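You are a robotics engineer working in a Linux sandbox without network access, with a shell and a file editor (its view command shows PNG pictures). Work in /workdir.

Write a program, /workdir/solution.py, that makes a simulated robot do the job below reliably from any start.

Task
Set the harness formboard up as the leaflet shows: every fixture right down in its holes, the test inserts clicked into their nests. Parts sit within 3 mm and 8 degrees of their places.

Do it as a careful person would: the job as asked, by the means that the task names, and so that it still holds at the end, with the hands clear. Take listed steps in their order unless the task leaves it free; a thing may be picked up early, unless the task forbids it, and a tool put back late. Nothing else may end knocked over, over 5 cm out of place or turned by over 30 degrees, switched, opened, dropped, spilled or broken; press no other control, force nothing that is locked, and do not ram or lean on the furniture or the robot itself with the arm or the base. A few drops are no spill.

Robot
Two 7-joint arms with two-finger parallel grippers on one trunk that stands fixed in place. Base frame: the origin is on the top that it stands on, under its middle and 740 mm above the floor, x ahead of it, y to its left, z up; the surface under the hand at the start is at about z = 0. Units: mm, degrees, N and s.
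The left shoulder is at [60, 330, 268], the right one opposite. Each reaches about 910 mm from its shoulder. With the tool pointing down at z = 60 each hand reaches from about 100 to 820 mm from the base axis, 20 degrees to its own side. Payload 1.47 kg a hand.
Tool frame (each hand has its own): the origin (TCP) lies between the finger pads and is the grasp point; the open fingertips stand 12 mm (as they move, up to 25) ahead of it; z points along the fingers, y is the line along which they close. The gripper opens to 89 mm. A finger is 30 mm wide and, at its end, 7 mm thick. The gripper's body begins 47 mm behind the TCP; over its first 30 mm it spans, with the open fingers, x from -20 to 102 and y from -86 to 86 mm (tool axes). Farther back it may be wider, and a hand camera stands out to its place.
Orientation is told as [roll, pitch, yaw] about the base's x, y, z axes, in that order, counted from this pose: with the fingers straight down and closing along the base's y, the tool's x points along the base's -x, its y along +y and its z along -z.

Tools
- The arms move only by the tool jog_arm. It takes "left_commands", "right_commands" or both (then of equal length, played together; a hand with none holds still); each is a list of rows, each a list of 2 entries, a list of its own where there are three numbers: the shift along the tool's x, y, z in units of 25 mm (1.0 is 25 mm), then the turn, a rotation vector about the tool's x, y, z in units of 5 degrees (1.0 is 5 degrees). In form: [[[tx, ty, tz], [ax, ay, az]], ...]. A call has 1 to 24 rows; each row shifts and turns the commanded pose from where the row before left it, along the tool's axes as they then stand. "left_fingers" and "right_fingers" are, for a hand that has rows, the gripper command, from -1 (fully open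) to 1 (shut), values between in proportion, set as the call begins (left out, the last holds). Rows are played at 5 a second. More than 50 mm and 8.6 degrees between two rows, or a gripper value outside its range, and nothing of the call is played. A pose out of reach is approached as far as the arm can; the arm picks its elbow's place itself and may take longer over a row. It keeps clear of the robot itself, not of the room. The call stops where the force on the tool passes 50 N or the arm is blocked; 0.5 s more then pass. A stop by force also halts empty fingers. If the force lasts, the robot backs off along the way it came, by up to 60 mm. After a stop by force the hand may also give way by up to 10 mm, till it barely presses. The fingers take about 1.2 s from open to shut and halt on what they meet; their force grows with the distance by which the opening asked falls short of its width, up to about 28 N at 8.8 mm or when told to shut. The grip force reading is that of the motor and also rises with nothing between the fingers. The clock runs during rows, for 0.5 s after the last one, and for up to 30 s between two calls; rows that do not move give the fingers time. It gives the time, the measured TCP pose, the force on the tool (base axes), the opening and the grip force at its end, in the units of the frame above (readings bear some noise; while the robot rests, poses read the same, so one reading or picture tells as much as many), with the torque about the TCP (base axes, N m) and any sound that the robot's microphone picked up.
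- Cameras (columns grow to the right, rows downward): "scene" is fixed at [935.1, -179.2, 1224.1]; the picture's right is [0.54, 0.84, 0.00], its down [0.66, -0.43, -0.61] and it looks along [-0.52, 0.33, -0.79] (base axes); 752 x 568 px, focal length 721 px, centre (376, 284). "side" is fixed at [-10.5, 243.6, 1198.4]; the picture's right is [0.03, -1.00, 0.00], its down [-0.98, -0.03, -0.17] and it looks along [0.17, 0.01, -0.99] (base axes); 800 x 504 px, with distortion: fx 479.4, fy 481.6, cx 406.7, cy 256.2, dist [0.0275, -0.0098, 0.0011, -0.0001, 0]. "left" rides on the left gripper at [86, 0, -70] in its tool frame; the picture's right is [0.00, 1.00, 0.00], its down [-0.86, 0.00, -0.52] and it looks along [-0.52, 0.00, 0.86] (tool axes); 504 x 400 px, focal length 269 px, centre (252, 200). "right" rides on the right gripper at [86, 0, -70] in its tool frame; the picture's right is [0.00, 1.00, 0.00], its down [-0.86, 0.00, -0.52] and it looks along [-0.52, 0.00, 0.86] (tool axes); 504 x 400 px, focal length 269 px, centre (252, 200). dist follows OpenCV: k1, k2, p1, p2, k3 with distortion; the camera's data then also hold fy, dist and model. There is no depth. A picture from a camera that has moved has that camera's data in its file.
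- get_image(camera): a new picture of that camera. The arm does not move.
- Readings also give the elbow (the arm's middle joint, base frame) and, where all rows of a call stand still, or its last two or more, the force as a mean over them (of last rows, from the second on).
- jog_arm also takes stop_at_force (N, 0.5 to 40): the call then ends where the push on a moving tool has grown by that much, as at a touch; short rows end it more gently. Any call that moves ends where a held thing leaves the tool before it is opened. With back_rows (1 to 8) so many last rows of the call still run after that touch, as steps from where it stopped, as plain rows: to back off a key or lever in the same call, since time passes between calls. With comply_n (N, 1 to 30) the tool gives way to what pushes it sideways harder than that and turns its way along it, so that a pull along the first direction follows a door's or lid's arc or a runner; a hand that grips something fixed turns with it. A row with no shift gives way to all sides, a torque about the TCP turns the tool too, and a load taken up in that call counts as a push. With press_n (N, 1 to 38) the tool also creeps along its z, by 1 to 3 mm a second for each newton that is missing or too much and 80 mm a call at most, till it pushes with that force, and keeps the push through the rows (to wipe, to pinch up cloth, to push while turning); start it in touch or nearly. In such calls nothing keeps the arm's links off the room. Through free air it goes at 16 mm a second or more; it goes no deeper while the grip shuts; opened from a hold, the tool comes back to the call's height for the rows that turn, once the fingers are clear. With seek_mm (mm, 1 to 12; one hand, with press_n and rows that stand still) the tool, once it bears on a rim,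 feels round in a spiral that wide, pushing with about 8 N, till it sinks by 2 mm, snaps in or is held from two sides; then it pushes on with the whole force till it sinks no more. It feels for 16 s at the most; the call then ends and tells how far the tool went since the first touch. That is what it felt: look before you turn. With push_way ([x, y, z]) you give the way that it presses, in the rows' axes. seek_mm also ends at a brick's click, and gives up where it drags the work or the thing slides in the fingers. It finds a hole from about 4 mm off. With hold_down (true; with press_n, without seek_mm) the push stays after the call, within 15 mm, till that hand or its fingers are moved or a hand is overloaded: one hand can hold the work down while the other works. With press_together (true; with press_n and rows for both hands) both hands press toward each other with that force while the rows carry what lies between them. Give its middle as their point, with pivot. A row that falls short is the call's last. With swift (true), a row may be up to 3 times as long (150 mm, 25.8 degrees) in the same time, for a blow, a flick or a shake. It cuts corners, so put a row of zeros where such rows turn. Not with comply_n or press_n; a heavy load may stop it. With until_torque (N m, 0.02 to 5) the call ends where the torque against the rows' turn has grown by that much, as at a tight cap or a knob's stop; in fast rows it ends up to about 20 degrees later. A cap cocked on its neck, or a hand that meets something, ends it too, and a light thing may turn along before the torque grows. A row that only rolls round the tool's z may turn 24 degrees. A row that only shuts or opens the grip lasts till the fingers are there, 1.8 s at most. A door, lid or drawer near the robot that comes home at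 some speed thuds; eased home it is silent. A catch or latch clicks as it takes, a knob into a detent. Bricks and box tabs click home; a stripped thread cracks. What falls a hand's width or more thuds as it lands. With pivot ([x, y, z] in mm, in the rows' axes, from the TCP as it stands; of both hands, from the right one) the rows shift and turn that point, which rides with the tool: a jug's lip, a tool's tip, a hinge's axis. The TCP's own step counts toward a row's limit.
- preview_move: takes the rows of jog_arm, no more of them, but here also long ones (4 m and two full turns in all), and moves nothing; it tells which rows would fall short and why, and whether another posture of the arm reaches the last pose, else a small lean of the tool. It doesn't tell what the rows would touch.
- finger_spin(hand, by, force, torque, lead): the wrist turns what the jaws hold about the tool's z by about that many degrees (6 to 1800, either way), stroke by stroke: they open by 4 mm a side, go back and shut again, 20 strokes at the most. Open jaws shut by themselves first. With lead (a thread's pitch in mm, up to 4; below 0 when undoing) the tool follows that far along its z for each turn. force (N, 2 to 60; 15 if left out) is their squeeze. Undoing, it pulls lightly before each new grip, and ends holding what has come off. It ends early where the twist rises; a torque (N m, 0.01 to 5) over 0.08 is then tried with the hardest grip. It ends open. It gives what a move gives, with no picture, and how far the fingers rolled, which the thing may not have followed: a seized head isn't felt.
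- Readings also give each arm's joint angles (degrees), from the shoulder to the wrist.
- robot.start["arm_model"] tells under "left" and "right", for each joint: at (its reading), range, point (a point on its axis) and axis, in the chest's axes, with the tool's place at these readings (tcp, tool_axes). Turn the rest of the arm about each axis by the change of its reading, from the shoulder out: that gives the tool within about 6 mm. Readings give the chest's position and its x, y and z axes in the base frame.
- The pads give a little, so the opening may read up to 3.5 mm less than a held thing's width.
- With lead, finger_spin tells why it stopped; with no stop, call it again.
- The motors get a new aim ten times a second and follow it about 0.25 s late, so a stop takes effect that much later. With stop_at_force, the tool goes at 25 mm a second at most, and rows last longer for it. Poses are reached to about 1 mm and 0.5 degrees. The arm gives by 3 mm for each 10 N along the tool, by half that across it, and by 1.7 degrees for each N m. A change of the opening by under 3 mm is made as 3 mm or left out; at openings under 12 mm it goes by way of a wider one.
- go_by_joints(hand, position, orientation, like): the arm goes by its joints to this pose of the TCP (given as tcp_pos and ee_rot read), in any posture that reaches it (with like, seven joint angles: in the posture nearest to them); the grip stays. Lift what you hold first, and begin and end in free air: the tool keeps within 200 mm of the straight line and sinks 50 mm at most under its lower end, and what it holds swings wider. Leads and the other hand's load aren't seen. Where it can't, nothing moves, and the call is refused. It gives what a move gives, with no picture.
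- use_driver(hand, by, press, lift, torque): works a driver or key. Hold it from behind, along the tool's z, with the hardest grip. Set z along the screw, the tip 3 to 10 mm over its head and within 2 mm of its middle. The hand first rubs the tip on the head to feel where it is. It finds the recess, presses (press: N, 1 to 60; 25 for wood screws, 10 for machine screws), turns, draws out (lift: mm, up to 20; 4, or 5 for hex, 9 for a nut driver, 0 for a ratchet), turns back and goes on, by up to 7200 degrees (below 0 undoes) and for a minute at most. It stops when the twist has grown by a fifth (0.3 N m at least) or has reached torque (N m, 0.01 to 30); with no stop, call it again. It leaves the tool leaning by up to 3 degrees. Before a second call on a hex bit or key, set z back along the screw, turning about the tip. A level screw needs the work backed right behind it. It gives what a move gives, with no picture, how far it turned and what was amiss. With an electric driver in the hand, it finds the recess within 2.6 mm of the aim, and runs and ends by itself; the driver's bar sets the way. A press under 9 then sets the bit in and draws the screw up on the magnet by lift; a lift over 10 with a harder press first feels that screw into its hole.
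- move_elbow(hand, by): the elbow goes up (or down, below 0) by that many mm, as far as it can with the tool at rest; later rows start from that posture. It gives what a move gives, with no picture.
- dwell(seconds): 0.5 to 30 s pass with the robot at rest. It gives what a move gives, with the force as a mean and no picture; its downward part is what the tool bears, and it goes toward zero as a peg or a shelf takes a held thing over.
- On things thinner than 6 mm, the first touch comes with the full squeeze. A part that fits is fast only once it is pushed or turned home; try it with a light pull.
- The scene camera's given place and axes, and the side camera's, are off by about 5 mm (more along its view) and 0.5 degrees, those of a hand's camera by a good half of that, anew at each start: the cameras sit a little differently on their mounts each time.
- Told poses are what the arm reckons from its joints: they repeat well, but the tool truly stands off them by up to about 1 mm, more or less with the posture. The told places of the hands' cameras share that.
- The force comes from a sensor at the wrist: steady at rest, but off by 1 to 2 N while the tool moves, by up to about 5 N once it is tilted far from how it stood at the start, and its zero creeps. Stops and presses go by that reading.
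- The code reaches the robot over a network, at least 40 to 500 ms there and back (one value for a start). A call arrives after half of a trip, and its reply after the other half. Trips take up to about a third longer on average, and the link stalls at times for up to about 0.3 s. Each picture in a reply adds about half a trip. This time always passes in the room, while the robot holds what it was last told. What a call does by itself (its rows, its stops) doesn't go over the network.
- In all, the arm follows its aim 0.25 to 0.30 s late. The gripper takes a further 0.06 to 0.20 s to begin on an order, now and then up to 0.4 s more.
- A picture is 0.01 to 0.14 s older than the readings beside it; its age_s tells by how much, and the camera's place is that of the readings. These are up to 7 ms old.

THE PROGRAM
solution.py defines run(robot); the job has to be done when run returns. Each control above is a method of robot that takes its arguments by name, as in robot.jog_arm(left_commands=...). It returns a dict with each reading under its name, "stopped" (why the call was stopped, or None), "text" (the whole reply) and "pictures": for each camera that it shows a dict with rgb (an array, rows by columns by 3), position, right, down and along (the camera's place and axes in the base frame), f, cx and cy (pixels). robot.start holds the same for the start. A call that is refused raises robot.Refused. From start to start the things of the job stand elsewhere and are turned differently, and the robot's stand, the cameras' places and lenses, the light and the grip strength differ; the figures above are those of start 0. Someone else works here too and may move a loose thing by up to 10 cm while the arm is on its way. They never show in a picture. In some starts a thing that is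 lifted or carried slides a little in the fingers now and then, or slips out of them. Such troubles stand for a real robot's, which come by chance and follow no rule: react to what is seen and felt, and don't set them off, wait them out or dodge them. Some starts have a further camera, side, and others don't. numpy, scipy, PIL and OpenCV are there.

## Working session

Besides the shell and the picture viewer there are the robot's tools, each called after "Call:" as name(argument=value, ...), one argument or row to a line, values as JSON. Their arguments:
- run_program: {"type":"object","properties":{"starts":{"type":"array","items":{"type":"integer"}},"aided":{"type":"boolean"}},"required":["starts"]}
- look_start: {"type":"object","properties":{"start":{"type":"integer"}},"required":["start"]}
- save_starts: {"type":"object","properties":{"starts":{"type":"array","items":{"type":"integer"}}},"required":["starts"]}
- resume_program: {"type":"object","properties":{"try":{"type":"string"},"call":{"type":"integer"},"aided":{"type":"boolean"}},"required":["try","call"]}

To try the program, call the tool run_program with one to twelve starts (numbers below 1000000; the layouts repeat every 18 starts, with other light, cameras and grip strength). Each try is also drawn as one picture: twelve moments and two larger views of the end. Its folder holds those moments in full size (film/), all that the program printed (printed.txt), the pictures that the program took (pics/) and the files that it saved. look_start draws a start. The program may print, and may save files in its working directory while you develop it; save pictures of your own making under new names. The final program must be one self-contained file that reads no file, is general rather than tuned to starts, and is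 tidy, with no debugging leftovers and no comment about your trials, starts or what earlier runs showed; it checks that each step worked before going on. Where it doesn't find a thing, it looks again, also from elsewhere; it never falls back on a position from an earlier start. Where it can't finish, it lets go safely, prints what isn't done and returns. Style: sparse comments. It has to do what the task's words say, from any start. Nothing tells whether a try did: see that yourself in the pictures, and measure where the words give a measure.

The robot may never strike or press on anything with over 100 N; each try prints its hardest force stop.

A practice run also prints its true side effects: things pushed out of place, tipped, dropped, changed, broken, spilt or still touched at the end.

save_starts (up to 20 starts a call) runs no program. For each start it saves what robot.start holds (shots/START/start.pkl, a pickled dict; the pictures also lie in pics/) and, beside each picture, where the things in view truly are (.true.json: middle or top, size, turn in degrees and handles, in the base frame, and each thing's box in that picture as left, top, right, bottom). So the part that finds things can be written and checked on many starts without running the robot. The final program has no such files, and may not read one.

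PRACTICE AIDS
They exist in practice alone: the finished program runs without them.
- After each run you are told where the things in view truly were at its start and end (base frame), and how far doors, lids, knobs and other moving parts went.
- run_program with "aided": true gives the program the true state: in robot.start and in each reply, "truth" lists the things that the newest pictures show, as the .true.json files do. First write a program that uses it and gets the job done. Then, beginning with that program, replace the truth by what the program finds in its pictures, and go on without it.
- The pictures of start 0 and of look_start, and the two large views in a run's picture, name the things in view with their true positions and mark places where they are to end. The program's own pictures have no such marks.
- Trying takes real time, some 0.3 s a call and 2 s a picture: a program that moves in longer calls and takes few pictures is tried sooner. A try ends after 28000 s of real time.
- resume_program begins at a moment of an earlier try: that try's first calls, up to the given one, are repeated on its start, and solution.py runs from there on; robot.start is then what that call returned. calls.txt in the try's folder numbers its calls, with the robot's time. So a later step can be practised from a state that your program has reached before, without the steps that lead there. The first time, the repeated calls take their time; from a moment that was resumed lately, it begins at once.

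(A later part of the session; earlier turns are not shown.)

```bash
cd /workdir && cat dev/src/c_vision.py dev/src/d_kin.py dev/src/e_find.py
```

```text
# ---------------------------------------------------------------- pictures

def sample(image, uv):
    uv = np.ascontiguousarray(uv, np.float32)
    return cv2.remap(image, uv, None, cv2.INTER_LINEAR, borderMode=cv2.BORDER_REPLICATE)


def in_sight(eye, points, things, spheres=np.zeros((0, 4))):
    length, ray = np.linalg.norm(points - eye, axis=1), unit(points - eye)
    along = np.clip(ray @ (spheres[:, :3] - eye).T, 0, length[:, None])
    aside = ((spheres[:, :3] - eye) ** 2).sum(1) - 2 * along * (ray @ (spheres[:, :3] - eye).T) + along ** 2
    ok = (aside > spheres[:, 3] ** 2).all(1)
    for shape, T in things:
        local = inv(T)
        start, way = apply(local, eye), ray @ T[:3, :3]
        t = (np.array([shape.low, shape.high]) - start)[:, None] / np.where(way == 0, 1e-9, way)
        near = ok & (np.maximum(t.min(0).max(1), 0) < np.minimum(t.max(0).min(1), length))
        if near.any():
            ok[near] = ~shape.hides(apply(local, points[near]), start)
    return ok


class View:
    """A picture with its camera's pose and the shapes and spheres that may stand in the way."""

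    def __init__(self, picture, T, blockers=(), spheres=np.zeros((0, 4)), slack=0.5):
        self.rgb = np.asarray(picture["rgb"])[..., :3]
        self.T, self.f, self.slack = T, picture["f"], slack
        self.centre = np.array([picture["cx"], picture["cy"]]) - 0.5
        self.size = np.array(self.rgb.shape[1::-1])
        self.blockers, self.spheres = list(blockers), spheres
        self.tone = cv2.GaussianBlur(np.sqrt(self.rgb.astype(np.float32) + 12) * 16, (0, 0), 0.6)

    @property
    def eye(self):
        return self.T[:3, 3]

    def project(self, points):
        local = (points - self.eye) @ self.T[:3, :3]
        return local[..., :2] * (self.f / np.maximum(local[..., 2:], 1.0)) + self.centre

    def scale(self, point):
        """Pixels to the millimetre at a point."""
        return self.f / max((point - self.eye) @ self.T[:3, 2], 1.0)

    def shows(self, points, others=()):
        uv = self.project(points)
        ok = ((uv > 4) & (uv < self.size - 5)).all(1)
        ok[ok] = in_sight(self.eye, points[ok], [*self.blockers, *others], self.spheres)
        return ok

    def edges(self, shape, T, others=()):
        """The shape's visible edge samples: own-frame points, pixels, picture normals and weights."""
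        index, weight = shape.outline(apply(inv(T), self.eye))
        points = apply(T, shape.points[index])
        ok = self.shows(points, others)
        index, weight, points = index[ok], weight[ok], points[ok]
        uv = self.project(points)
        along = self.project(points + shape.tangents[index] @ T[:3, :3].T) - uv
        scale = np.linalg.norm(along, axis=1)
        weight = weight * np.minimum(1, scale * np.linalg.norm(points - self.eye, axis=1) / self.f)
        return shape.points[index], uv, unit(along)[:, ::-1] * [1, -1], weight

    def snap(self, uv, normals, reach):
        """Offset along each normal to the likeliest picture edge, and that edge's strength (0 to 1)."""
        steps = np.arange(-np.ceil(reach) - 1.5, np.ceil(reach) + 1.6, 0.5)
        line = uv[:, None] + steps[:, None] * normals[:, None]
        side = normals[:, None, ::-1] * [1, -1]
        a, b, c = (sample(self.tone, line + s * side) for s in (-1, 0, 1))
        mean = (a + b + c) / 3
        across = np.linalg.norm(mean[:, 2:] - mean[:, :-2], axis=2)
        clean = across - 0.5 * np.linalg.norm(a - c, axis=2)[:, 1:-1]
        left, mid, right = across[:, :-2], across[:, 1:-1], across[:, 2:]
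        strength = np.clip((clean[:, 1:-1] - 3) / 14, 0, None) * ((mid >= left) & (mid > right))
        best = (np.sqrt(strength) * np.exp(-(steps[2:-2] / reach) ** 2)).argmax(1)
        rows = np.arange(len(uv))
        left, mid, right = left[rows, best], mid[rows, best], right[rows, best]
        fine = np.clip(0.25 * (left - right) / np.minimum(left - 2 * mid + right, -1e-6), -0.25, 0.25)
        return steps[2:-2][best] + fine, np.minimum(strength[rows, best], 1)

    def responses(self, point, half, cell, others):
        """Edge strength in eight directions on a grid of cells (pixels wide) round a point, and the cells in sight."""
        fine = int(np.ceil(cell))
        steps = (np.arange((2 * half + 1) * fine) - (fine - 1) / 2 - half * fine) * cell / fine
        uv = self.project(point) + np.stack(np.meshgrid(steps, steps), 2)
        gy, gx = (sample(self.tone, uv + d) - sample(self.tone, uv - d) for d in ([0, 0.7], [0.7, 0]))
        across = np.stack([np.linalg.norm(gx * np.cos(a) + gy * np.sin(a), axis=2)
                           for a in np.arange(8) * np.pi / 8], 2).astype(np.float32)
        strength = np.clip((across - 1.5 * np.roll(across, 4, 2) - 4) / 16, 0, 1)
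        strength = cv2.GaussianBlur(cv2.dilate(strength, np.ones((fine | 1, fine | 1))), (0, 0), 0.6 * fine)
        strength = strength[fine // 2::fine, fine // 2::fine]
        uv = uv[fine // 2::fine, fine // 2::fine]
        rays = np.concatenate([(uv - self.centre) / self.f, np.ones_like(uv[..., :1])], 2)
        points = apply(self.T, rays.reshape(-1, 3) * self.f / self.scale(point))
        return strength - 0.4 * strength.mean(2, keepdims=True), self.shows(points, others).reshape(uv.shape[:2])


def search(shape, views, poses, offsets, tolerance, others=()):
    """How well the pictures' edges fit the shape in each of the poses, shifted by each of the offsets."""
    turns, places = poses[:, :3, :3], poses[:, :3, 3]
    centre = places.mean(0)
    scores = np.zeros((len(poses), len(offsets)), np.float32)
    for view in views:
        cell = max(1.0, tolerance * view.scale(centre))
        shifts = np.rint((view.project(centre + offsets) - view.project(centre)) / cell).astype(int)
        reach = np.abs(shifts).max()
        seen = ((view.eye - places)[:, None] @ turns)[:, 0] @ DIRECTIONS.T
        index = np.array([shape.sketch(k) for k in seen.argmax(1)])
        points = places[:, None] + shape.points[index] @ turns.transpose(0, 2, 1)
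        uv = view.project(points)
        along = view.project(points + shape.tangents[index] @ turns.transpose(0, 2, 1)) - uv
        bins = np.rint(np.arctan2(along[..., 0], -along[..., 1]) * 8 / np.pi).astype(int) % 8
        cells = np.rint(np.clip((uv - view.project(centre)) / cell, -110, 110)).astype(int)
        half = np.abs(cells).max() + reach
        strength, visible = view.responses(centre, half, cell, others)
        strength[~visible] = 0.15
        windows = sliding_window_view(strength.transpose(2, 0, 1).copy(), (2 * reach + 1,) * 2, (1, 2))
        cells += half - reach
        maps = sum(windows[bins[:, k], cells[:, k, 1], cells[:, k, 0]] for k in range(shape.detail))
        scores += maps[:, shifts[:, 1] + reach, shifts[:, 0] + reach] / shape.detail / len(views)
    return scores


def refine(shape, T, views, others=(), prior=None, reaches=(5, 4, 3, 2, 2, 1.5, 1.5)):
    """Fits the pose to picture edges. prior = (pose, axes, six sigmas along and about these axes).

    Returns the pose and the share of its edges that the pictures bear out."""
    home, axes, sigmas = prior or (T, np.eye(3), (8, 8, 8, 15, 15, 15))
    stiff = np.kron(np.eye(2), axes).T / np.array(sigmas, float)[:, None]
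    shifts, support = np.zeros((len(views), 2)), 0.0
    for reach in reaches:
        H, g = np.eye(6 + shifts.size) * 0.02, np.zeros(6 + shifts.size)
        H[:6, :6] += stiff.T @ stiff
        g[:6] = stiff.T @ stiff @ np.r_[home[:3, 3] - T[:3, 3], rotvec(home[:3, :3] @ T[:3, :3].T)]
        found = total = 0.0
        for k, view in enumerate(views):
            points, uv, normals, weight = view.edges(shape, T, others)
            own = slice(6 + 2 * k, 8 + 2 * k)
            loose = (view.slack * view.f / np.linalg.norm(T[:3, 3] - view.eye)) ** 2
            H[own, own] += np.eye(2) / loose
            g[own] -= shifts[k] / loose
            if len(uv) < 3:
                continue
            offset, strength = view.snap(uv + shifts[k], normals, reach)
            world = apply(T, points)
            local = (world - view.eye) @ view.T[:3, :3]
            pull = np.c_[normals, -np.sum(normals * local[:, :2], 1) / local[:, 2]] * view.f / local[:, 2:]
            pull = pull @ view.T[:3, :3].T
            J = np.zeros((len(uv), len(g)))
            J[:, :3], J[:, 3:6], J[:, own] = pull, np.radians(np.cross(world - T[:3, 3], pull)), normals
            w = 2 * weight * strength / (1 + (offset / (0.35 * reach)) ** 2)
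            H += J.T @ (J * w[:, None])
            g += J.T @ (w * offset)
            found += np.sum(weight * strength * np.exp(-(offset / 1.2) ** 2))
            total += weight.sum()
        step = np.linalg.solve(H, g)
        T = pose(T[:3, 3] + step[:3], rot(step[3:6]) @ T[:3, :3])
        shifts += step[6:].reshape(-1, 2)
        support = found / max(total, 12)
    return T, support


# ---------------------------------------------------------------- the arms' build

# Spheres (link, x, y, z, radius) round the right arm as it points straight up, from its shoulder.
LINKS = np.array([
    (0, 0, 0, -50, 52), (0, 0, 0, 0, 55), (0, 0, 70, 0, 58), (1, 0, 75, 55, 52), (1, 0, 65, 105, 52),
    (1, 0, 0, 110, 52), (1, 0, 0, 165, 50), (1, 0, 0, 220, 50), (2, 25, 0, 270, 52), (2, 53, 15, 293, 52),
    (3, 53, -60, 293, 52), (3, 20, -65, 350, 50), (3, -15, -50, 400, 52), (3, -25, 0, 410, 48), (3, -25, 0, 465, 48),
    (4, -25, -35, 515, 42), (4, -25, -68, 570, 36), (4, -25, -62, 636, 40),
    (5, -25, 10, 636, 52), (5, -95, 0, 640, 48), (5, -101, 0, 700, 48), (5, -101, 0, 750, 44)], float)
UPPER_ARM, WRIST = slice(0, 7), slice(15, None)
PALM = np.array([(0, -28, -72, 25), (0, 0, -72, 25), (0, 28, -72, 25), (0, -22, -102, 34), (0, 22, -102, 34),
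                 (0, -14, -135, 40), (0, 14, -135, 40), (-42, 0, -104, 25),
                 (92, 0, -87, 22), (68, 0, -103, 18), (50, 0, -115, 18)], float)
PAD = np.vstack([grid((-15, -7.5, 0, 7.5, 15), (0, 7), [0], [0]),
                 grid((-11.5, -4, 4, 11.5), [3.5], (-5, -12, -20, -29, -38), [3.5]),
                 grid((-4, 4), [8.5], (-15, -24, -33), [5]), [(0, 11, -46, 12)]])
FULL_OPENING = 88.8


def tip_reach(opening):
    """How far the fingertips stand ahead of the TCP."""
    return np.sqrt(55 ** 2 - (opening / 2 - 8.93) ** 2) - 30


def finger_spheres(opening):
    one = PAD + [0, opening / 2, tip_reach(opening), 0]
    elbow = np.array([0, 43 + 0.39 * opening, -47 - 0.27 * opening, 11])
    one = np.vstack([one, (one[-1] + elbow) / 2, elbow])
    return np.vstack([one, one * [1, -1, 1, 1]])


def finger_shapes(T, opening):
    return [(FINGER, T @ pose(R=rot(Z, turn)) @ pose([0, opening / 2, tip_reach(opening)])) for turn in (0, 180)]


def carry(T, spheres):
    """Spheres (x, y, z, radius) taken along by each of the poses."""
    centres = spheres[:, :3] @ T[:, :3, :3].transpose(0, 2, 1) + T[:, None, :3, 3]
    return np.concatenate([centres, np.broadcast_to(spheres[:, 3:], (*centres.shape[:2], 1))], 2)


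def sphere_gap(a, b):
    d = np.linalg.norm(a[..., :, None, :3] - b[..., None, :, :3], axis=-1)
    return (d - a[..., :, None, 3] - b[..., None, :, 3]).min((-1, -2))


class Kinematics:
    """Batched forward and inverse kinematics from the robot's own arm model."""

    def __init__(self, model, chest):
        self.low, self.high = np.array(model["range"], float).T
        tool = Rotation.from_matrix(np.array(model["tool_axes"]).T).as_matrix()
        self.tool = chest @ pose(model["tcp"], tool)
        self.points, self.axes = apply(chest, model["point"]), unit(np.array(model["axis"]) @ chest[:3, :3].T)
        self.tool, self.points, self.axes = (a[0] for a in self.forward(-np.array(model["at"], float))[:3])
        self.shoulder = self.points[0]
        self.sense, self.side = np.sign(self.axes[0, 2]), np.sign(self.shoulder[1])

    def forward(self, q):
        """Tool poses, joint points, joint axes and the links' motions for rows of joint angles."""
        a = np.radians(np.atleast_2d(q))
        links = np.tile(np.eye(4), (len(a), 7, 1, 1))
        R, p, points, axes = links[:, 0, :3, :3].copy(), np.zeros((len(a), 3)), [], []
        for j, (point, axis) in enumerate(zip(self.points, self.axes)):
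            points.append(R @ point + p)
            axes.append(R @ axis)
            K = np.array([[0, -axis[2], axis[1]], [axis[2], 0, -axis[0]], [-axis[1], axis[0], 0]])
            R = R @ (np.eye(3) + np.sin(a[:, j, None, None]) * K + (1 - np.cos(a[:, j, None, None])) * (K @ K))
            p = points[-1] - R @ point
            links[:, j, :3, :3], links[:, j, :3, 3] = R, p
        return links[:, 6] @ self.tool, np.stack(points, 1), np.stack(axes, 1), links

    def spheres(self, q):
        """Tool poses and the spheres round the links."""
        T, _, _, links = self.forward(q)
        links, rest = links[:, LINKS[:, 0].astype(int)], self.shoulder + LINKS[:, 1:4] * [1, -self.side, 1]
        centres = np.einsum("nkij,kj->nki", links[..., :3, :3], rest) + links[..., :3, 3]
        return T, np.concatenate([centres, np.broadcast_to(LINKS[:, 4:], (len(T), len(LINKS), 1))], 2)

    def solve(self, targets, q, rounds=36, margin=7):
        """Joint angles near the seeds q, and whether they reach the targets."""
        q = np.array(q, float)
        rest, low, high = q.copy(), self.low + margin, self.high - margin
        for i in range(rounds + 1):
            T, points, axes, _ = self.forward(q)
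            shift = targets[:, :3, 3] - T[:, :3, 3]
            turn = Rotation.from_matrix(targets[:, :3, :3] @ T[:, :3, :3].transpose(0, 2, 1)).as_rotvec()
            if i == rounds:
                return q, (np.linalg.norm(shift, axis=1) < 1.5) & (np.linalg.norm(turn, axis=1) < 0.01)
            J = np.concatenate([np.cross(axes, T[:, None, :3, 3] - points) / 300, axes], 2).transpose(0, 2, 1)
            error = np.c_[shift / 300, turn]
            pull = np.radians(rest - q) * [0, 0, 0.4, 0, 0, 0, 0] * (i < rounds - 8)
            free = np.ones_like(q)
            for _ in range(2):
                Jf = J * free[:, None]
                want = error - np.einsum("nij,nj->ni", Jf, pull)
                gain = np.linalg.solve(Jf @ Jf.transpose(0, 2, 1) + 2e-3 * np.eye(6), want[..., None])[..., 0]
                step = np.degrees(np.einsum("nij,ni->nj", Jf, gain) + pull * free)
                free = free * ~(((q <= low) & (step < 0)) | ((q >= high) & (step > 0)))
            step *= np.minimum(1, 20 / np.maximum(np.abs(step).max(1, keepdims=True), 1e-9))
            q = np.clip(q + step, low, high)

    def postures(self, targets):
        """An elbow-up posture for each target pose, and whether it reaches."""
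        wrist = targets[:, :3, 3] - 250 * targets[:, :3, 2] - self.shoulder
        reach = np.hypot(wrist[:, 0], wrist[:, 1])
        q = np.zeros((len(targets), 7))
        q[:, 0] = self.sense * np.degrees(np.arctan2(wrist[:, 1], wrist[:, 0]))
        for j, values in ((1, (-55, -25, 5, 50)), (3, (165, 145, 115, 45)), (5, (70, 62, 60, 85))):
            q[:, j] = np.interp(reach, (150, 300, 480, 700), values)
        T, _, axes, _ = self.forward(q)
        x, want = T[:, :3, 0], targets[:, :3, 0]
        q[:, 6] = np.degrees(np.arctan2(np.sum(np.cross(x, want) * axes[:, 6], 1), np.sum(x * want, 1)))
        q, ok = self.solve(targets, np.clip(q, self.low + 8, self.high - 8))
        again = ~ok & (np.abs(q[:, 6]) > 160)
        if again.any():
            q[again], ok[again] = self.solve(targets[again], q[again] * [1, 1, 1, 1, 1, 1, -1])
        return q, ok & (q[:, 1] > -80) & (np.abs(q[:, 2]) < 60) & (np.abs(q[:, 4]) < 130)


# ---------------------------------------------------------------- finding the furniture

def flat_prior(T, spread, turn, level=0.1):
    return T, np.eye(3), (spread, spread, level, level / 4, level / 4, turn)


def find_flat(shape, views, centre, span, yaws, others=()):
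    """The best fit of an upright thing within the span (x, y) of the centre."""
    places = centre + grid(*[np.arange(-s, s + 1, 20) for s in span], [0])
    poses = all_poses(places, [rot(Z, yaw) for yaw in yaws])
    offsets = grid((-7, 0, 7), (-7, 0, 7), [0])
    scores = search(shape, views, poses, offsets, 8, others)
    fits = []
    for k in np.argsort(-scores.max(1))[:3]:
        T = shifted(poses[k], offsets[scores[k].argmax()])
        fits.append(refine(shape, T, views, others, flat_prior(T, 20, 4), (8, 6, 5, 4, 3, 2, 2, 1.5)))
    return max(fits, key=lambda fit: fit[1])


def fit_mount(tools, views, boards, mount):
    """The camera's true place on the hand and the board's pose, from where each view saw the board."""
    spots = grid(np.linspace(-100, 100, 5), np.linspace(-230, 230, 11), [BOARD_TOP])
    seen = [spots[view.shows(apply(B, spots))] for view, B in zip(views, boards)]

    def poses(p):
        return mount @ pose(p[:3], rot(p[3:6])), boards[0] @ pose(p[6:9], rot(p[9:]))

    def misfit(p):
        M, board = poses(p)
        rows = [p[:6] * [0.02, 0.02, 0.02, 0.2, 0.2, 0.2], [board[2, 3] * 0.2, *board[2, :2] * 200]]
        for T, view, B, points in zip(tools, views, boards, seen):
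            local = apply(inv(T @ M) @ board, points)
            uv = local[:, :2] * view.f / local[:, 2:] + view.centre
            rows.append((uv - view.project(apply(B, points))).ravel() / len(points) ** 0.5)
        return np.concatenate(rows)

    fit = least_squares(misfit, np.zeros(12))
    return *poses(fit.x), np.sqrt(np.sum(fit.fun[9:] ** 2) / len(views))
```

```bash
cd /workdir && cat dev/src/g_arm.py dev/src/h_cell.py dev/x1.py dev/dl.py dev/fake.py
```

```text
# ---------------------------------------------------------------- moving the arms

FAR = 60.0
SELF_MARGIN = 20.0


class Trouble(Exception):
    """A step did not go as planned."""


def clearance(spheres, things, floor=-np.inf):
    """The least distance, up to FAR, from each row of spheres to the floor and the things."""
    flat = spheres.reshape(-1, 4)
    best = np.minimum(flat[:, 2] - floor - flat[:, 3], FAR)
    for shape, T in things:
        world = apply(T, shape.vertices)
        outside = np.maximum(world.min(0) - flat[:, :3], flat[:, :3] - world.max(0)).max(1) - flat[:, 3]
        limit = np.repeat(best.reshape(len(spheres), -1).min(1), spheres.shape[1])
        near = np.flatnonzero(outside < limit)
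        if len(near):
            best[near] = np.minimum(best[near], shape.distance(apply(inv(T), flat[near, :3])) - flat[near, 3])
    return best.reshape(len(spheres), -1).min(1)


class Arm:
    """One arm with its gripper and camera. `load` is the held part and its pose in the tool's frame."""

    def __init__(self, cell, hand):
        self.cell, self.hand, self.load = cell, hand, None
        start = cell.robot.start
        self.kin = Kinematics(start["arm_model"][hand], pose(start["chest position"], np.array(start["chest axes"]).T))
        self.column = (COLUMN, pose(self.kin.shoulder * [1, 1, 0]))
        self.mount = inv(self.T) @ camera_pose(start["pictures"][hand])
        self.aim, self.board = self.T, None

    def read(self, name):
        return np.array(self.cell.readings[f"{self.hand}_{name}"], float)

    @property
    def T(self):
        return pose(self.read("tcp_pos"), Rotation.from_euler("xyz", self.read("ee_rot"), degrees=True).as_matrix() @ DOWN)

    @property
    def q(self):
        return self.read("joint angles")

    @property
    def opening(self):
        return float(self.read("width"))

    @property
    def other(self):
        return next(arm for arm in self.cell.arms if arm is not self)

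    @property
    def parking(self):
        return np.array([140 * self.kin.side * self.kin.sense, -5, 0, 105, 0, 70, 0])

    def hand_spheres(self, opening=None):
        spheres = [PALM, finger_spheres(self.opening if opening is None else opening)]
        if self.load:
            part, T = self.load
            spheres.append(np.c_[apply(T, part.shape.points[::12]), np.ones(len(part.shape.points[::12]))])
        return np.vstack(spheres)

    def margins(self, q, hand, things, floor=0.0, other=None):
        """Clearance to the room and to the robot itself for rows of joint angles."""
        T, links = self.kin.spheres(q)
        front = np.concatenate([links[:, WRIST], carry(T, hand)], 1)
        whole = np.concatenate([links[:, 2:WRIST.start], front], 1)
        T2, links2 = self.other.kin.spheres(self.other.parking if other is None else other)
        coarse = whole[:, whole[0, :, 3] > 10]
        own = [clearance(whole, [(MAST, pose()), self.other.column]), clearance(front, [self.column]),
               sphere_gap(front[:, front[0, :, 3] > 10], links[:, UPPER_ARM]),
               sphere_gap(coarse, np.concatenate([links2, carry(T2, PALM)], 1))]
        return np.minimum(clearance(whole, things, 0), clearance(front, [], floor)), np.min(own, 0)

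    def effort(self, q):
        """How awkward the postures are: near joint limits, swivelled or stretched."""
        slack = np.minimum(q - self.kin.low, self.kin.high - q)
        return (np.clip(1 - slack / 22, 0, 1) ** 2).sum(1) + (q[:, 2] / 50) ** 2 + np.clip(1 - q[:, 3] / 45, 0, 1)

    def route(self, goal, things):
        """A chain of postures from here to the goal whose straight joins are all clear."""
        hand, ends = self.hand_spheres(), np.array([self.q, goal])
        tools = self.kin.forward(ends)[0]
        floor = min(self.cell.headroom, (carry(tools, hand) @ [0, 0, 1, -1]).min() - 8)
        room, own = self.margins(ends, hand, things, other=self.other.q)
        room, own = min(20, room.min() - 2), min(SELF_MARGIN + 12, own.min() - 2)

        def clear(q):
            a, b = self.margins(q, hand, things, floor - room, self.other.q)
            return (a > room) & (b > own)

        def joined(a, b):
            return clear(np.linspace(a, b, int(np.abs(a - b).max() / 3) + 3)[1:-1]).all()

        if joined(*ends):
            return ends
        nodes = [ends]
        for height in (40, 100, 200):
            q, ok = self.kin.solve(shifted(tools, Z * height), ends)
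            nodes.append(q[ok])
        chance = np.random.default_rng(0)
        q = ends[0] + chance.random((90, 1)) * (ends[1] - ends[0])
        q[:, 1:6] += chance.random((90, 1)) * ([-15, 0, 100, 0, 70] - q[:, 1:6])
        nodes.append(np.clip(q + chance.normal(0, 1, q.shape) * [15, 12, 0, 15, 0, 12, 25], self.kin.low + 9, self.kin.high - 9))
        nodes = np.vstack(nodes)
        nodes = nodes[clear(nodes) | (np.arange(len(nodes)) < 2)]
        cost = np.linalg.norm((nodes[:, None] - nodes) * [1, 1, 1, 1, 0.5, 0.5, 0.3], axis=2) + 30
        checked = set()
        for _ in range(150):
            length, before = dijkstra(cost, indices=1, return_predecessors=True)
            if np.isinf(length[0]):
                break
            chain = [0]
            while chain[-1] != 1:
                chain.append(before[chain[-1]])
            for i, j in zip(chain, chain[1:]):
                if (i, j) not in checked and not joined(nodes[i], nodes[j]):
                    cost[i, j] = cost[j, i] = 0
                    break
                checked.add((i, j))
            else:
                return nodes[chain]
        raise Trouble("no clear way for the arm")

    def legs(self, a, b):
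        """The move from a to b, cut so that the tool goes nearly straight in each piece."""
        path = self.kin.forward(np.linspace(a, b, 9))[0][:, :3, 3]
        bulge = np.linalg.norm(path - np.linspace(path[0], path[-1], 9), axis=1).max()
        if bulge < 90 and path[:, 2].min() > min(path[0, 2], path[-1, 2]) - 25 and np.abs(a - b).max() < 150:
            return [b]
        return self.legs(a, (a + b) / 2) + self.legs((a + b) / 2, b)

    def travel(self, goal, T=None):
        """Goes by the joints to a posture; T is its tool pose where that matters exactly."""
        if np.abs(goal - self.q).max() < 0.5:
            return
        chain = self.route(goal, self.cell.things())
        stops = [q for a, b in zip(chain, chain[1:]) for q in self.legs(a, b)]
        for q in stops:
            target = T if T is not None and q is stops[-1] else self.kin.forward(q)[0][0]
            angles = Rotation.from_matrix(target[:3, :3] @ DOWN).as_euler("xyz", degrees=True)
            reply = self.cell.call("go_by_joints", hand=self.hand, position=target[:3, 3].tolist(),
                                   orientation=angles.tolist(), like=q.tolist())
            self.aim = target
            if reply.get("stopped") or gap(self.T, target)[0] > 8:
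                self.aim = self.T
                raise Trouble(f"the {self.hand} arm was stopped on its way: {reply.get('stopped')}")

    def park(self):
        if np.abs(self.q - self.parking)[:6].max() > 12:
            self.travel(np.r_[self.parking[:6], self.q[6]])

    def rows(self, rows, **options):
        rows = [[(row[:3, 3] / 25).tolist(), (rotvec(row[:3, :3]) / 5).tolist()] for row in rows]
        return self.cell.call("jog_arm", **{f"{self.hand}_commands": rows}, **options)

    def jog(self, T, step=20.0, **options):
        """Goes straight to a pose; tells whether it got there."""
        length, angle = gap(self.aim, T)
        n = int(np.clip(np.ceil(max(length / step, angle / 5)), 1, 24))
        way = [blend(self.aim, T, i / n) for i in range(n + 1)]
        reply = self.rows([inv(a) @ b for a, b in zip(way, way[1:])], **options)
        arrived = not reply.get("stopped") and gap(self.T, T)[0] < 3.5
        self.aim = T if arrived else self.T
        return arrived

    def settle(self, T):
        """Goes to a pose and works off the sideways error of the joints."""
        arrived = self.jog(T, 8, stop_at_force=6)
        for _ in range(3):
            error = (T[:3, 3] - self.T[:3, 3]) * [1, 1, 0]
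            if not arrived or np.linalg.norm(error) < 0.45:
                break
            arrived = self.jog(shifted(self.aim, 0.8 * error))
        return arrived

    def press(self, force, rows=5, **options):
        """Pushes straight down."""
        reply = self.rows([pose()] * rows, press_n=force, push_way=(-self.T[2, :3]).tolist(), **options)
        self.aim = self.T
        return reply

    def open(self, opening):
        if abs(opening - self.opening) > 2 or self.load:
            self.rows([pose()], **{f"{self.hand}_fingers": float(np.clip(1 - 2 * opening / FULL_OPENING, -1, 1))})

    def look(self):
        self.cell.call("dwell", seconds=0.5)
        picture = self.cell.robot.get_image(camera=self.hand)["pictures"][self.hand]
        blockers = finger_shapes(self.T, self.opening) + self.cell.frame()
        spheres = np.vstack([self.kin.spheres(self.q)[1][0, :WRIST.start], self.other.spheres()])
        return View(picture, self.T @ self.mount, blockers, spheres)

    def spheres(self):
        T, links = self.kin.spheres(self.q)
        return np.vstack([links[0], carry(T, PALM)[0], carry(T, finger_spheres(self.opening))[0]])

    def viewpoints(self, target, distance, slant, earlier=(), ignore=None):
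        """Postures, best first, that show the target from about that distance and slant, and from a new side."""
        choice = grid(range(0, 360, 15), (-25, -10, 5, 18, 31), (1, 1.25, 1.55))
        tools = np.array([pose(R=rot(Z, yaw) @ rot(Y, pitch) @ DOWN) for yaw, pitch, _ in choice])
        cameras = tools @ self.mount
        tools[:, :3, 3] = target - cameras[:, :3, 2] * choice[:, 2:] * distance - cameras[:, :3, 3]
        q, ok = self.kin.postures(tools)
        if not ok.any():
            return []
        q, choice, cameras = q[ok], choice[ok], tools[ok] @ self.mount
        room, own = self.margins(q, self.hand_spheres(), self.cell.things(), self.cell.headroom - 40)
        cost = (np.abs(np.degrees(np.arccos(-cameras[:, 2, 2])) - slant) / 25 + 3 * (choice[:, 2] - 1) + self.effort(q)
                + np.abs(q - self.q).max(1) / 400 + np.clip(1 - room / 50, 0, 1) + np.clip(1 - own / 50, 0, 1))
        for view in earlier:
            cost += 3 * np.exp(-(np.linalg.norm(cameras[:, :3, 2] - unit(target - view.eye), axis=1) / 0.75) ** 2)
        spots = target + grid((-14, 14), (-14, 14), (-4, 12))
        things, found = self.cell.frame() + self.cell.things(ignore), []
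        for k in np.argsort(cost)[:120]:
            if room[k] > 20 and own[k] > SELF_MARGIN + 12:
                found.append((cost[k] + 4 * (1 - in_sight(cameras[k, :3, 3], spots, things).mean()), k))
            if len(found) > 25:
                break
        return [(cost, q[k]) for cost, k in sorted(found)]


def camera_pose(picture):
    axes = np.c_[picture["right"], picture["down"], picture["along"]]
    return pose(picture["position"], Rotation.from_matrix(axes).as_matrix())


# ---------------------------------------------------------------- the work cell

class Cell:
    """The robot with what it knows of the bench."""

    def __init__(self, robot):
        self.robot, self.readings, self.heard = robot, dict(robot.start), []
        self.arms = [Arm(self, hand) for hand in HANDS]
        self.board, self.leaflet, self.racks, self.parts = None, None, [], []
        self.headroom = 310.0

    def call(self, name, **arguments):
        try:
            reply = getattr(self.robot, name)(**arguments)
        except self.robot.Refused as refusal:
            raise Trouble(f"{name} was refused: {refusal}") from None
        self.readings.update(reply)
        self.heard.append(str(reply.get("heard", "")))
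        return reply

    def frame(self):
        """The tall things that hide parts of the bench."""
        leaflet = [] if self.leaflet is None else [(LEAFLET, self.leaflet)]
        return [(MAST, pose()), *(arm.column for arm in self.arms), *leaflet]

    def furniture(self):
        if self.board is None:
            return []
        return [(BOARD, self.board), *((RACK, T) for T in self.racks), (LEAFLET, self.leaflet)]

    def things(self, but=None):
        held = [arm.load[0] for arm in self.arms if arm.load]
        return self.furniture() + [(p.shape, p.T) for p in self.parts if p is not but and p not in held]

    def scene(self):
        picture = self.robot.get_image(camera="scene")["pictures"]["scene"]
        return View(picture, camera_pose(picture), self.frame(), np.vstack([arm.spheres() for arm in self.arms]), 5)

    def look_at(self, target, distance, slant, earlier=(), ignore=None, arms=None):
        """A picture of the target by whichever hand sees it best."""
        options = []
        for arm in arms or self.arms:
            idle = np.abs(arm.q - arm.parking)[:6].max() < 12
            options += [(cost + 1.2 * idle, q, arm) for cost, q in arm.viewpoints(target, distance, slant, earlier, ignore)[:3]]
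        for _, q, arm in sorted(options, key=lambda option: option[0]):
            try:
                arm.other.park()
                arm.travel(q)
                return arm.look()
            except Trouble as trouble:
                print("another viewpoint:", trouble)
        return None

    def find_furniture(self):
        for arm in self.arms:
            arm.jog(shifted(arm.T, Z * max(0, 380 - arm.T[2, 3])), 30)
        for arm in sorted(self.arms, key=lambda arm: -arm.kin.side * arm.T[1, 3]):
            arm.park()
        views = [self.scene()]
        for attempt in range(3):
            for arm in self.arms:
                target = np.array([380 - 40 * attempt, arm.kin.side * (200 - 80 * attempt), 0])
                views += filter(None, [self.look_at(target, 560, 10, views[1:], arms=[arm])])
            for view in views:
                view.slack = 5
            board, fit = find_flat(BOARD, views, np.array([300, 0, 0]), (120, 440), range(-8, 9, 2))
            leaflet, _ = find_flat(LEAFLET, views, board[:3, 3] + [300, 0, 0], (120, 240), range(-20, 21, 2))
            board, fit = refine(BOARD, board, views, [(LEAFLET, leaflet)], flat_prior(board, 10, 2))
            print("furniture", board[:3, 3], fit, leaflet[:3, 3], _)
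            if fit > 0.5 and _ > 0.45:
                self.board, self.leaflet, self.headroom = board, leaflet, 105.0
                self.racks = [board @ pose([0, y, 0]) for y in (-360, 360)]
                return views
        raise Trouble("the board and its leaflet were not found")

    def calibrate(self, arm):
        """Finds how the hand's camera truly sits, from pictures of the board's print."""
        views, tools, boards = [], [], []
        nearest = np.clip(arm.kin.shoulder[1] - self.board[1, 3], -330, 330) * 0.3
        for shot in range(10):
            target = apply(self.board, [0, nearest + (-50, 50, 0)[shot % 3], BOARD_TOP])
            view = self.look_at(target, (250, 210)[shot % 2], (30, 40, 20)[shot % 3], views, arms=[arm])
            if view is None:
                continue
            view.slack = 0.01
            T = find_flat(BOARD, [view], self.board[:3, 3], (20, 20), rotvec(self.board[:3, :3])[2] + np.arange(-1, 2))[0]
            T, fit = refine(BOARD, T, [view], reaches=(6, 4, 3, 2, 2, 1.5, 1.5, 1.2))
            print("  calib", arm.hand, T[:3, 3].round(1), rotvec(T[:3, :3]).round(2), round(fit, 2))
            if fit > 0.55:
                views.append(view), tools.append(arm.T), boards.append(T)
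            if len(views) >= 6:
                mount, board, error = fit_mount(tools, views, boards, arm.mount)
                print("  mount", (inv(arm.mount) @ mount)[:3, 3].round(2), board[:3, 3].round(2), rotvec(board[:3, :3]).round(2), error)
                if error < 1.5:
                    arm.mount, arm.board = mount, board
                    for view, T in zip(views, tools):
                        view.T, view.slack = T @ mount, 0.5
                    return views
        raise Trouble(f"the {arm.hand} camera could not be calibrated")
import pickle,time
def dump(v,**k):
    return dict(rgb=v.rgb,T=v.T,f=v.f,centre=v.centre,slack=v.slack,spheres=v.spheres,blockers=[(NAMES[s],T) for s,T in v.blockers],**k)
NAMES={MAST:'MAST',COLUMN:'COLUMN',LEAFLET:'LEAFLET',FINGER:'FINGER'}
class Blob:
    def __init__(s,t):
        s.shape=Shape([lathe([(26,-t['centre'][2]),(26,t['foot_top_z'][1]-t['centre'][2])])],spacing=20); s.T=pose(t['centre'])
def run(robot):
    t0=time.time(); np.set_printoptions(suppress=True,precision=2,linewidth=150)
    truth={}
    gi=robot.get_image
    class R:
        def __getattr__(s,n): return getattr(robot,n)
        def get_image(s,**k):
            o=gi(**k)
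            for t in o.get('truth',[]): truth[(t['name'],*np.round(np.array(t['centre'][:2])/20))]=t
            return o
    c=Cell(R()); out={}
    out['over']=[dump(v) for v in c.find_furniture()]
    first=dict(truth)
    out['calib']=[dump(v) for arm in c.arms[::-1] for v in c.calibrate(arm)]
    c.board=blend(c.arms[0].board,c.arms[1].board,.5)
    out['survey']=[]
    for x,y in ((450,450),(110,450),(110,150),(450,150),(450,-150),(110,-150),(110,-420),(450,-420)):
        v=c.look_at(np.array([x,c.board[1,3]+y,10]),350,10)
        if v: out['survey'].append(dump(v))
        else: print('no view',x,y)
    ts=sorted([t for t in truth.values() if 'leaflet' not in t['name']],key=lambda t:t['centre'][1]); c.parts=[Blob(t) for t in ts]
    out['close']=[]
    for t,p in zip(ts,c.parts):
        vs=[]
        for k in range(2):
            v=c.look_at(np.array(t['centre'])+np.random.normal(0,2,3),220,42,vs,p)
            if v: vs.append(v)
            else: print('no view',t['name'],t['centre'])
        out['close'].append((t,[dump(v) for v in vs]))
    out.update(board=c.board,leaflet=c.leaflet,truth=list(truth.values()),mounts=[a.mount for a in c.arms],boards=[a.board for a in c.arms])
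    pickle.dump(out,open('data.pkl','wb')); print(len(ts),'parts; real',time.time()-t0)
import pickle,glob,json,time,sys
for _f in sorted(glob.glob('/workdir/dev/src/[a-y]_*.py')): exec(compile(open(_f).read(),_f,'exec'))
np.set_printoptions(suppress=True,precision=2,linewidth=170)
def told(c): return pose(c['position'],Rotation.from_matrix(np.c_[c['right'],c['down'],c['along']]).as_matrix())
def tool(d,h): return pose(d[h+'_tcp_pos'],Rotation.from_euler('xyz',d[h+'_ee_rot'],degrees=True).as_matrix()@DOWN)
def overlay(view,items,size=140,S=3,centre=None,flip=False):
    c=view.project(items[0][1][:3,3] if centre is None else centre); o=np.round(c-size/2).astype(int)
    im=cv2.warpAffine(view.rgb[...,::-1].copy(),np.array([[S,0,(-o[0]+.5)*S-.5],[0,S,(-o[1]+.5)*S-.5]],float),(int(size*S),int(size*S)),flags=cv2.INTER_CUBIC)
    for sh,T in items:
        for u in view.edges(sh,T)[1]:
            x,y=np.round((u-o+.5)*S-.5).astype(int); cv2.circle(im,(int(x),int(y)),1,(255,0,255),-1)
    return im
def sheet(ims,cols,name='dev/v/a.png'):
    ims=list(ims)
    while len(ims)%cols: ims.append(np.zeros_like(ims[0]))
    cv2.imwrite('/workdir/'+name,np.vstack([np.hstack(ims[i:i+cols]) for i in range(0,len(ims),cols)]))
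def picfile(f):
    c=json.load(open(f[:-4]+'.json')); c=c.get('camera',c) if isinstance(c.get('camera'),dict) else c
    c['rgb']=cv2.imread(f)[...,::-1].copy(); return c
def draw(view,items,S=1.0,others=()):
    im=cv2.resize(view.rgb[...,::-1],None,fx=S,fy=S,interpolation=cv2.INTER_CUBIC)
    for sh,T in items:
        for u in view.edges(sh,T,others)[1]:
            x,y=np.round((u+.5)*S-.5).astype(int); cv2.circle(im,(int(x),int(y)),1 if S>1.3 else 0,(255,0,255),-1)
    return im
# kinematic stand-in for the robot: no pictures, no contacts
class Fake:
    class Refused(Exception): pass
    def __init__(s,n):
        s.start=pickle.load(open(f'/workdir/shots/{n}/start.pkl','rb')); s.o={k:v for k,v in s.start.items() if k!='pictures'}
        ch=pose(s.o['chest position'],np.array(s.o['chest axes']).T); s.K={h:Kinematics(s.o['arm_model'][h],ch) for h in HANDS}; s.n=0
    def put(s,h,T,like):
        q,ok=s.K[h].solve(T[None],np.array([like],float),margin=1)
        if not ok[0]: print('fake: unreachable',h,T[:3,3])
        T=s.K[h].forward(q)[0][0]; s.n+=1
        s.o.update({h+'_joint angles':q[0].tolist(),h+'_tcp_pos':T[:3,3].tolist(),h+'_ee_rot':Rotation.from_matrix(T[:3,:3]@DOWN).as_euler('xyz',degrees=True).tolist(),'stopped':None})
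        return dict(s.o)
    def go_by_joints(s,hand,position,orientation,like): return s.put(hand,pose(position,Rotation.from_euler('xyz',orientation,degrees=True).as_matrix()@DOWN),like)
    def jog_arm(s,**k):
        h='left' if 'left_commands' in k else 'right'; T=tool(s.o,h)
        if h+'_fingers' in k: s.o[h+'_width']=(1-k[h+'_fingers'])*44.4
        for t,a in k[h+'_commands']: T=T@pose(np.array(t)*25,rot(np.array(a)*5))
        return s.put(h,T,s.o[h+'_joint angles'])
    def dwell(s,seconds): return dict(s.o)
    def get_image(s,camera): return {'pictures':s.start['pictures']}
```

View /workdir/start0/pics/000_scene.png

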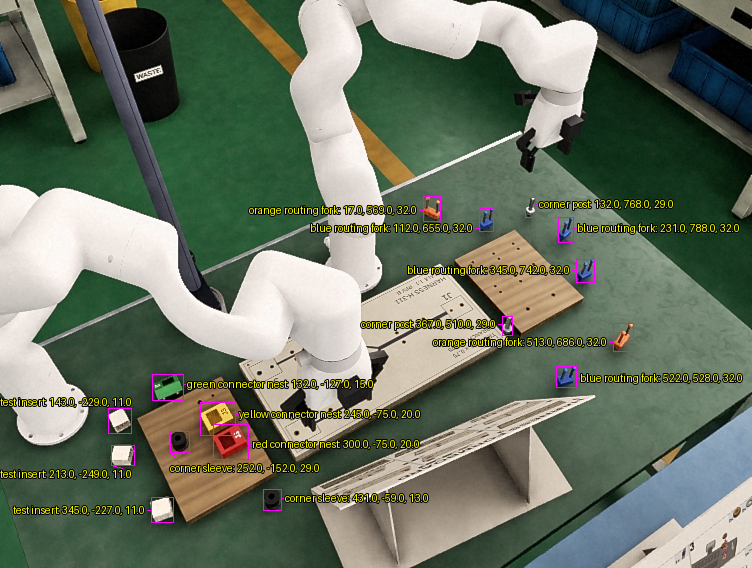

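```bash
cd /workdir && ls runs/ && ls runs/012_start13 runs/012_start13/pics && cut -c1-200 runs/012_start13/printed.txt | head -30 && cat dev/mont.py && cat runs/012_start13/calls.txt | cut -c1-150 | head -40
```

```text
002_start1
003_start0
004_start0
005_start0
006_start4
007_start0
008_start0
009_start0
010_start14
010_start17
011_start13
012_start13
runs/012_start13:
calls.txt
film
film.png
pics
printed.txt
solution.py

runs/012_start13/pics:
000_left.json
000_left.png
000_right.json
000_right.png
000_scene.json
000_scene.png
000_side.json
000_side.png
010_scene.json
010_scene.png
017_left.json
017_left.png
028_right.json
028_right.png
032_right.json
032_right.png
036_right.json
036_right.png
040_right.json
040_right.png
045_right.json
045_right.png
049_right.json
049_right.png
053_right.json
053_right.png
057_right.json
057_right.png
062_right.json
062_right.png
066_right.json
066_right.png
070_right.json
070_right.png
furniture [ 320.13 -201.96    0.35] 0.8879940827703466 [ 572.45 -259.07    0.16] 0.7236276102024611
  calib right [ 323.6 -197.7   -0.1] [-0.08  0.16  0.09] 0.94
  calib right [ 323.5 -201.3    0.2] [-0.3  -0.26  0.04] 0.92
  calib right [ 326.1 -201.3    0.4] [-0.05 -0.06 -0.01] 0.93
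  calib right [ 326.1 -198.1    0.7] [0.19 0.06 0.11] 0.83
  calib right [ 322.3 -199.3    0.4] [-0.21  0.12  0.04] 0.83
  calib right [ 319.1 -194.5   -2.6] [ 0.05  0.73 -0.23] 0.7
  mount [ 4.87  2.39 -4.35] [ 325.1  -199.16    2.99] [-0.08 -0.04 -0.8 ] 1.6719547246321007
  calib right [ 327.  -194.3    0.6] [0.19 0.   0.03] 0.73
  mount [ 3.34  1.95 -4.09] [ 324.76 -198.44    2.22] [-0.07 -0.01 -0.35] 2.1347426873953976
  calib right [ 321.6 -202.9    1.4] [ 0.55 -0.56  1.78] 0.54
  mount [ 3.34  1.95 -4.09] [ 324.76 -198.44    2.22] [-0.07 -0.01 -0.35] 2.1347426873953976
  calib right [ 325.1 -202.3    0.2] [-0.22 -0.24  0.08] 0.85
  mount [ 3.56  1.89 -4.03] [ 324.73 -198.5     2.19] [-0.07 -0.   -0.4 ] 2.009433529115379
  calib right [ 324.3 -197.6    0.3] [0.04 0.25 0.21] 0.89
  mount [ 2.29  1.13 -2.94] [ 324.41 -198.67    1.01] [-0.03  0.01 -0.01] 2.079277252200317
Traceback (most recent call last):
  File "solution.py", line 931, in run
    out['calib']=[dump(v) for arm in c.arms[::-1] for v in c.calibrate(arm)]
                                                           ~~~~~~~~~~~^^^^^
  File "solution.py", line 910, in calibrate
    raise Trouble(f"the {arm.hand} camera could not be calibrated")
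<run_path>.Trouble: the right camera could not be calibrated
import sys,cv2,numpy as np
# usage: mont.py out cols scale rot files...
out,cols,sc,rot=sys.argv[1],int(sys.argv[2]),float(sys.argv[3]),int(sys.argv[4])
ims=[]
for f in sys.argv[5:]:
    im=cv2.imread(f)
    if rot: im=im[::-1,::-1].copy()
    im=cv2.resize(im,None,fx=sc,fy=sc,interpolation=cv2.INTER_CUBIC if sc>=1 else cv2.INTER_AREA)
    cv2.putText(im,f.split('/')[-1][:-4],(4,16),0,0.55,(0,0,255),2); ims.append(im)
h=max(i.shape[0] for i in ims); w=max(i.shape[1] for i in ims)
ims=[cv2.copyMakeBorder(i,0,h-i.shape[0],0,w-i.shape[1],0) for i in ims]
while len(ims)%cols: ims.append(np.zeros_like(ims[0]))
cv2.imwrite(out,np.vstack([np.hstack(ims[i:i+cols]) for i in range(0,len(ims),cols)]))
1 1.8 s jog_arm
2 3.4 s jog_arm
3 5.5 s go_by_joints
4 8.3 s go_by_joints
5 10.2 s go_by_joints
6 12.9 s go_by_joints
7 14.8 s go_by_joints
8 15.1 s get_image
9 18.1 s go_by_joints
10 19.8 s go_by_joints
11 22.4 s go_by_joints
12 24.2 s go_by_joints
13 25.5 s dwell
14 25.8 s get_image
15 28.0 s go_by_joints
16 30.6 s go_by_joints
17 32.4 s go_by_joints
18 35.0 s go_by_joints
19 38.1 s go_by_joints
20 41.2 s go_by_joints
21 42.5 s dwell
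22 42.9 s get_image
23 50.5 s go_by_joints
24 51.9 s dwell
25 52.2 s get_image
26 55.5 s go_by_joints
27 56.8 s dwell
28 57.2 s get_image
29 63.1 s go_by_joints
30 64.5 s dwell
31 64.8 s get_image
32 68.6 s go_by_joints
33 71.7 s go_by_joints
34 73.0 s dwell
35 73.3 s get_image
36 77.4 s go_by_joints
37 78.8 s dwell
38 79.1 s get_image
39 83.5 s go_by_joints
40 84.8 s dwell
```

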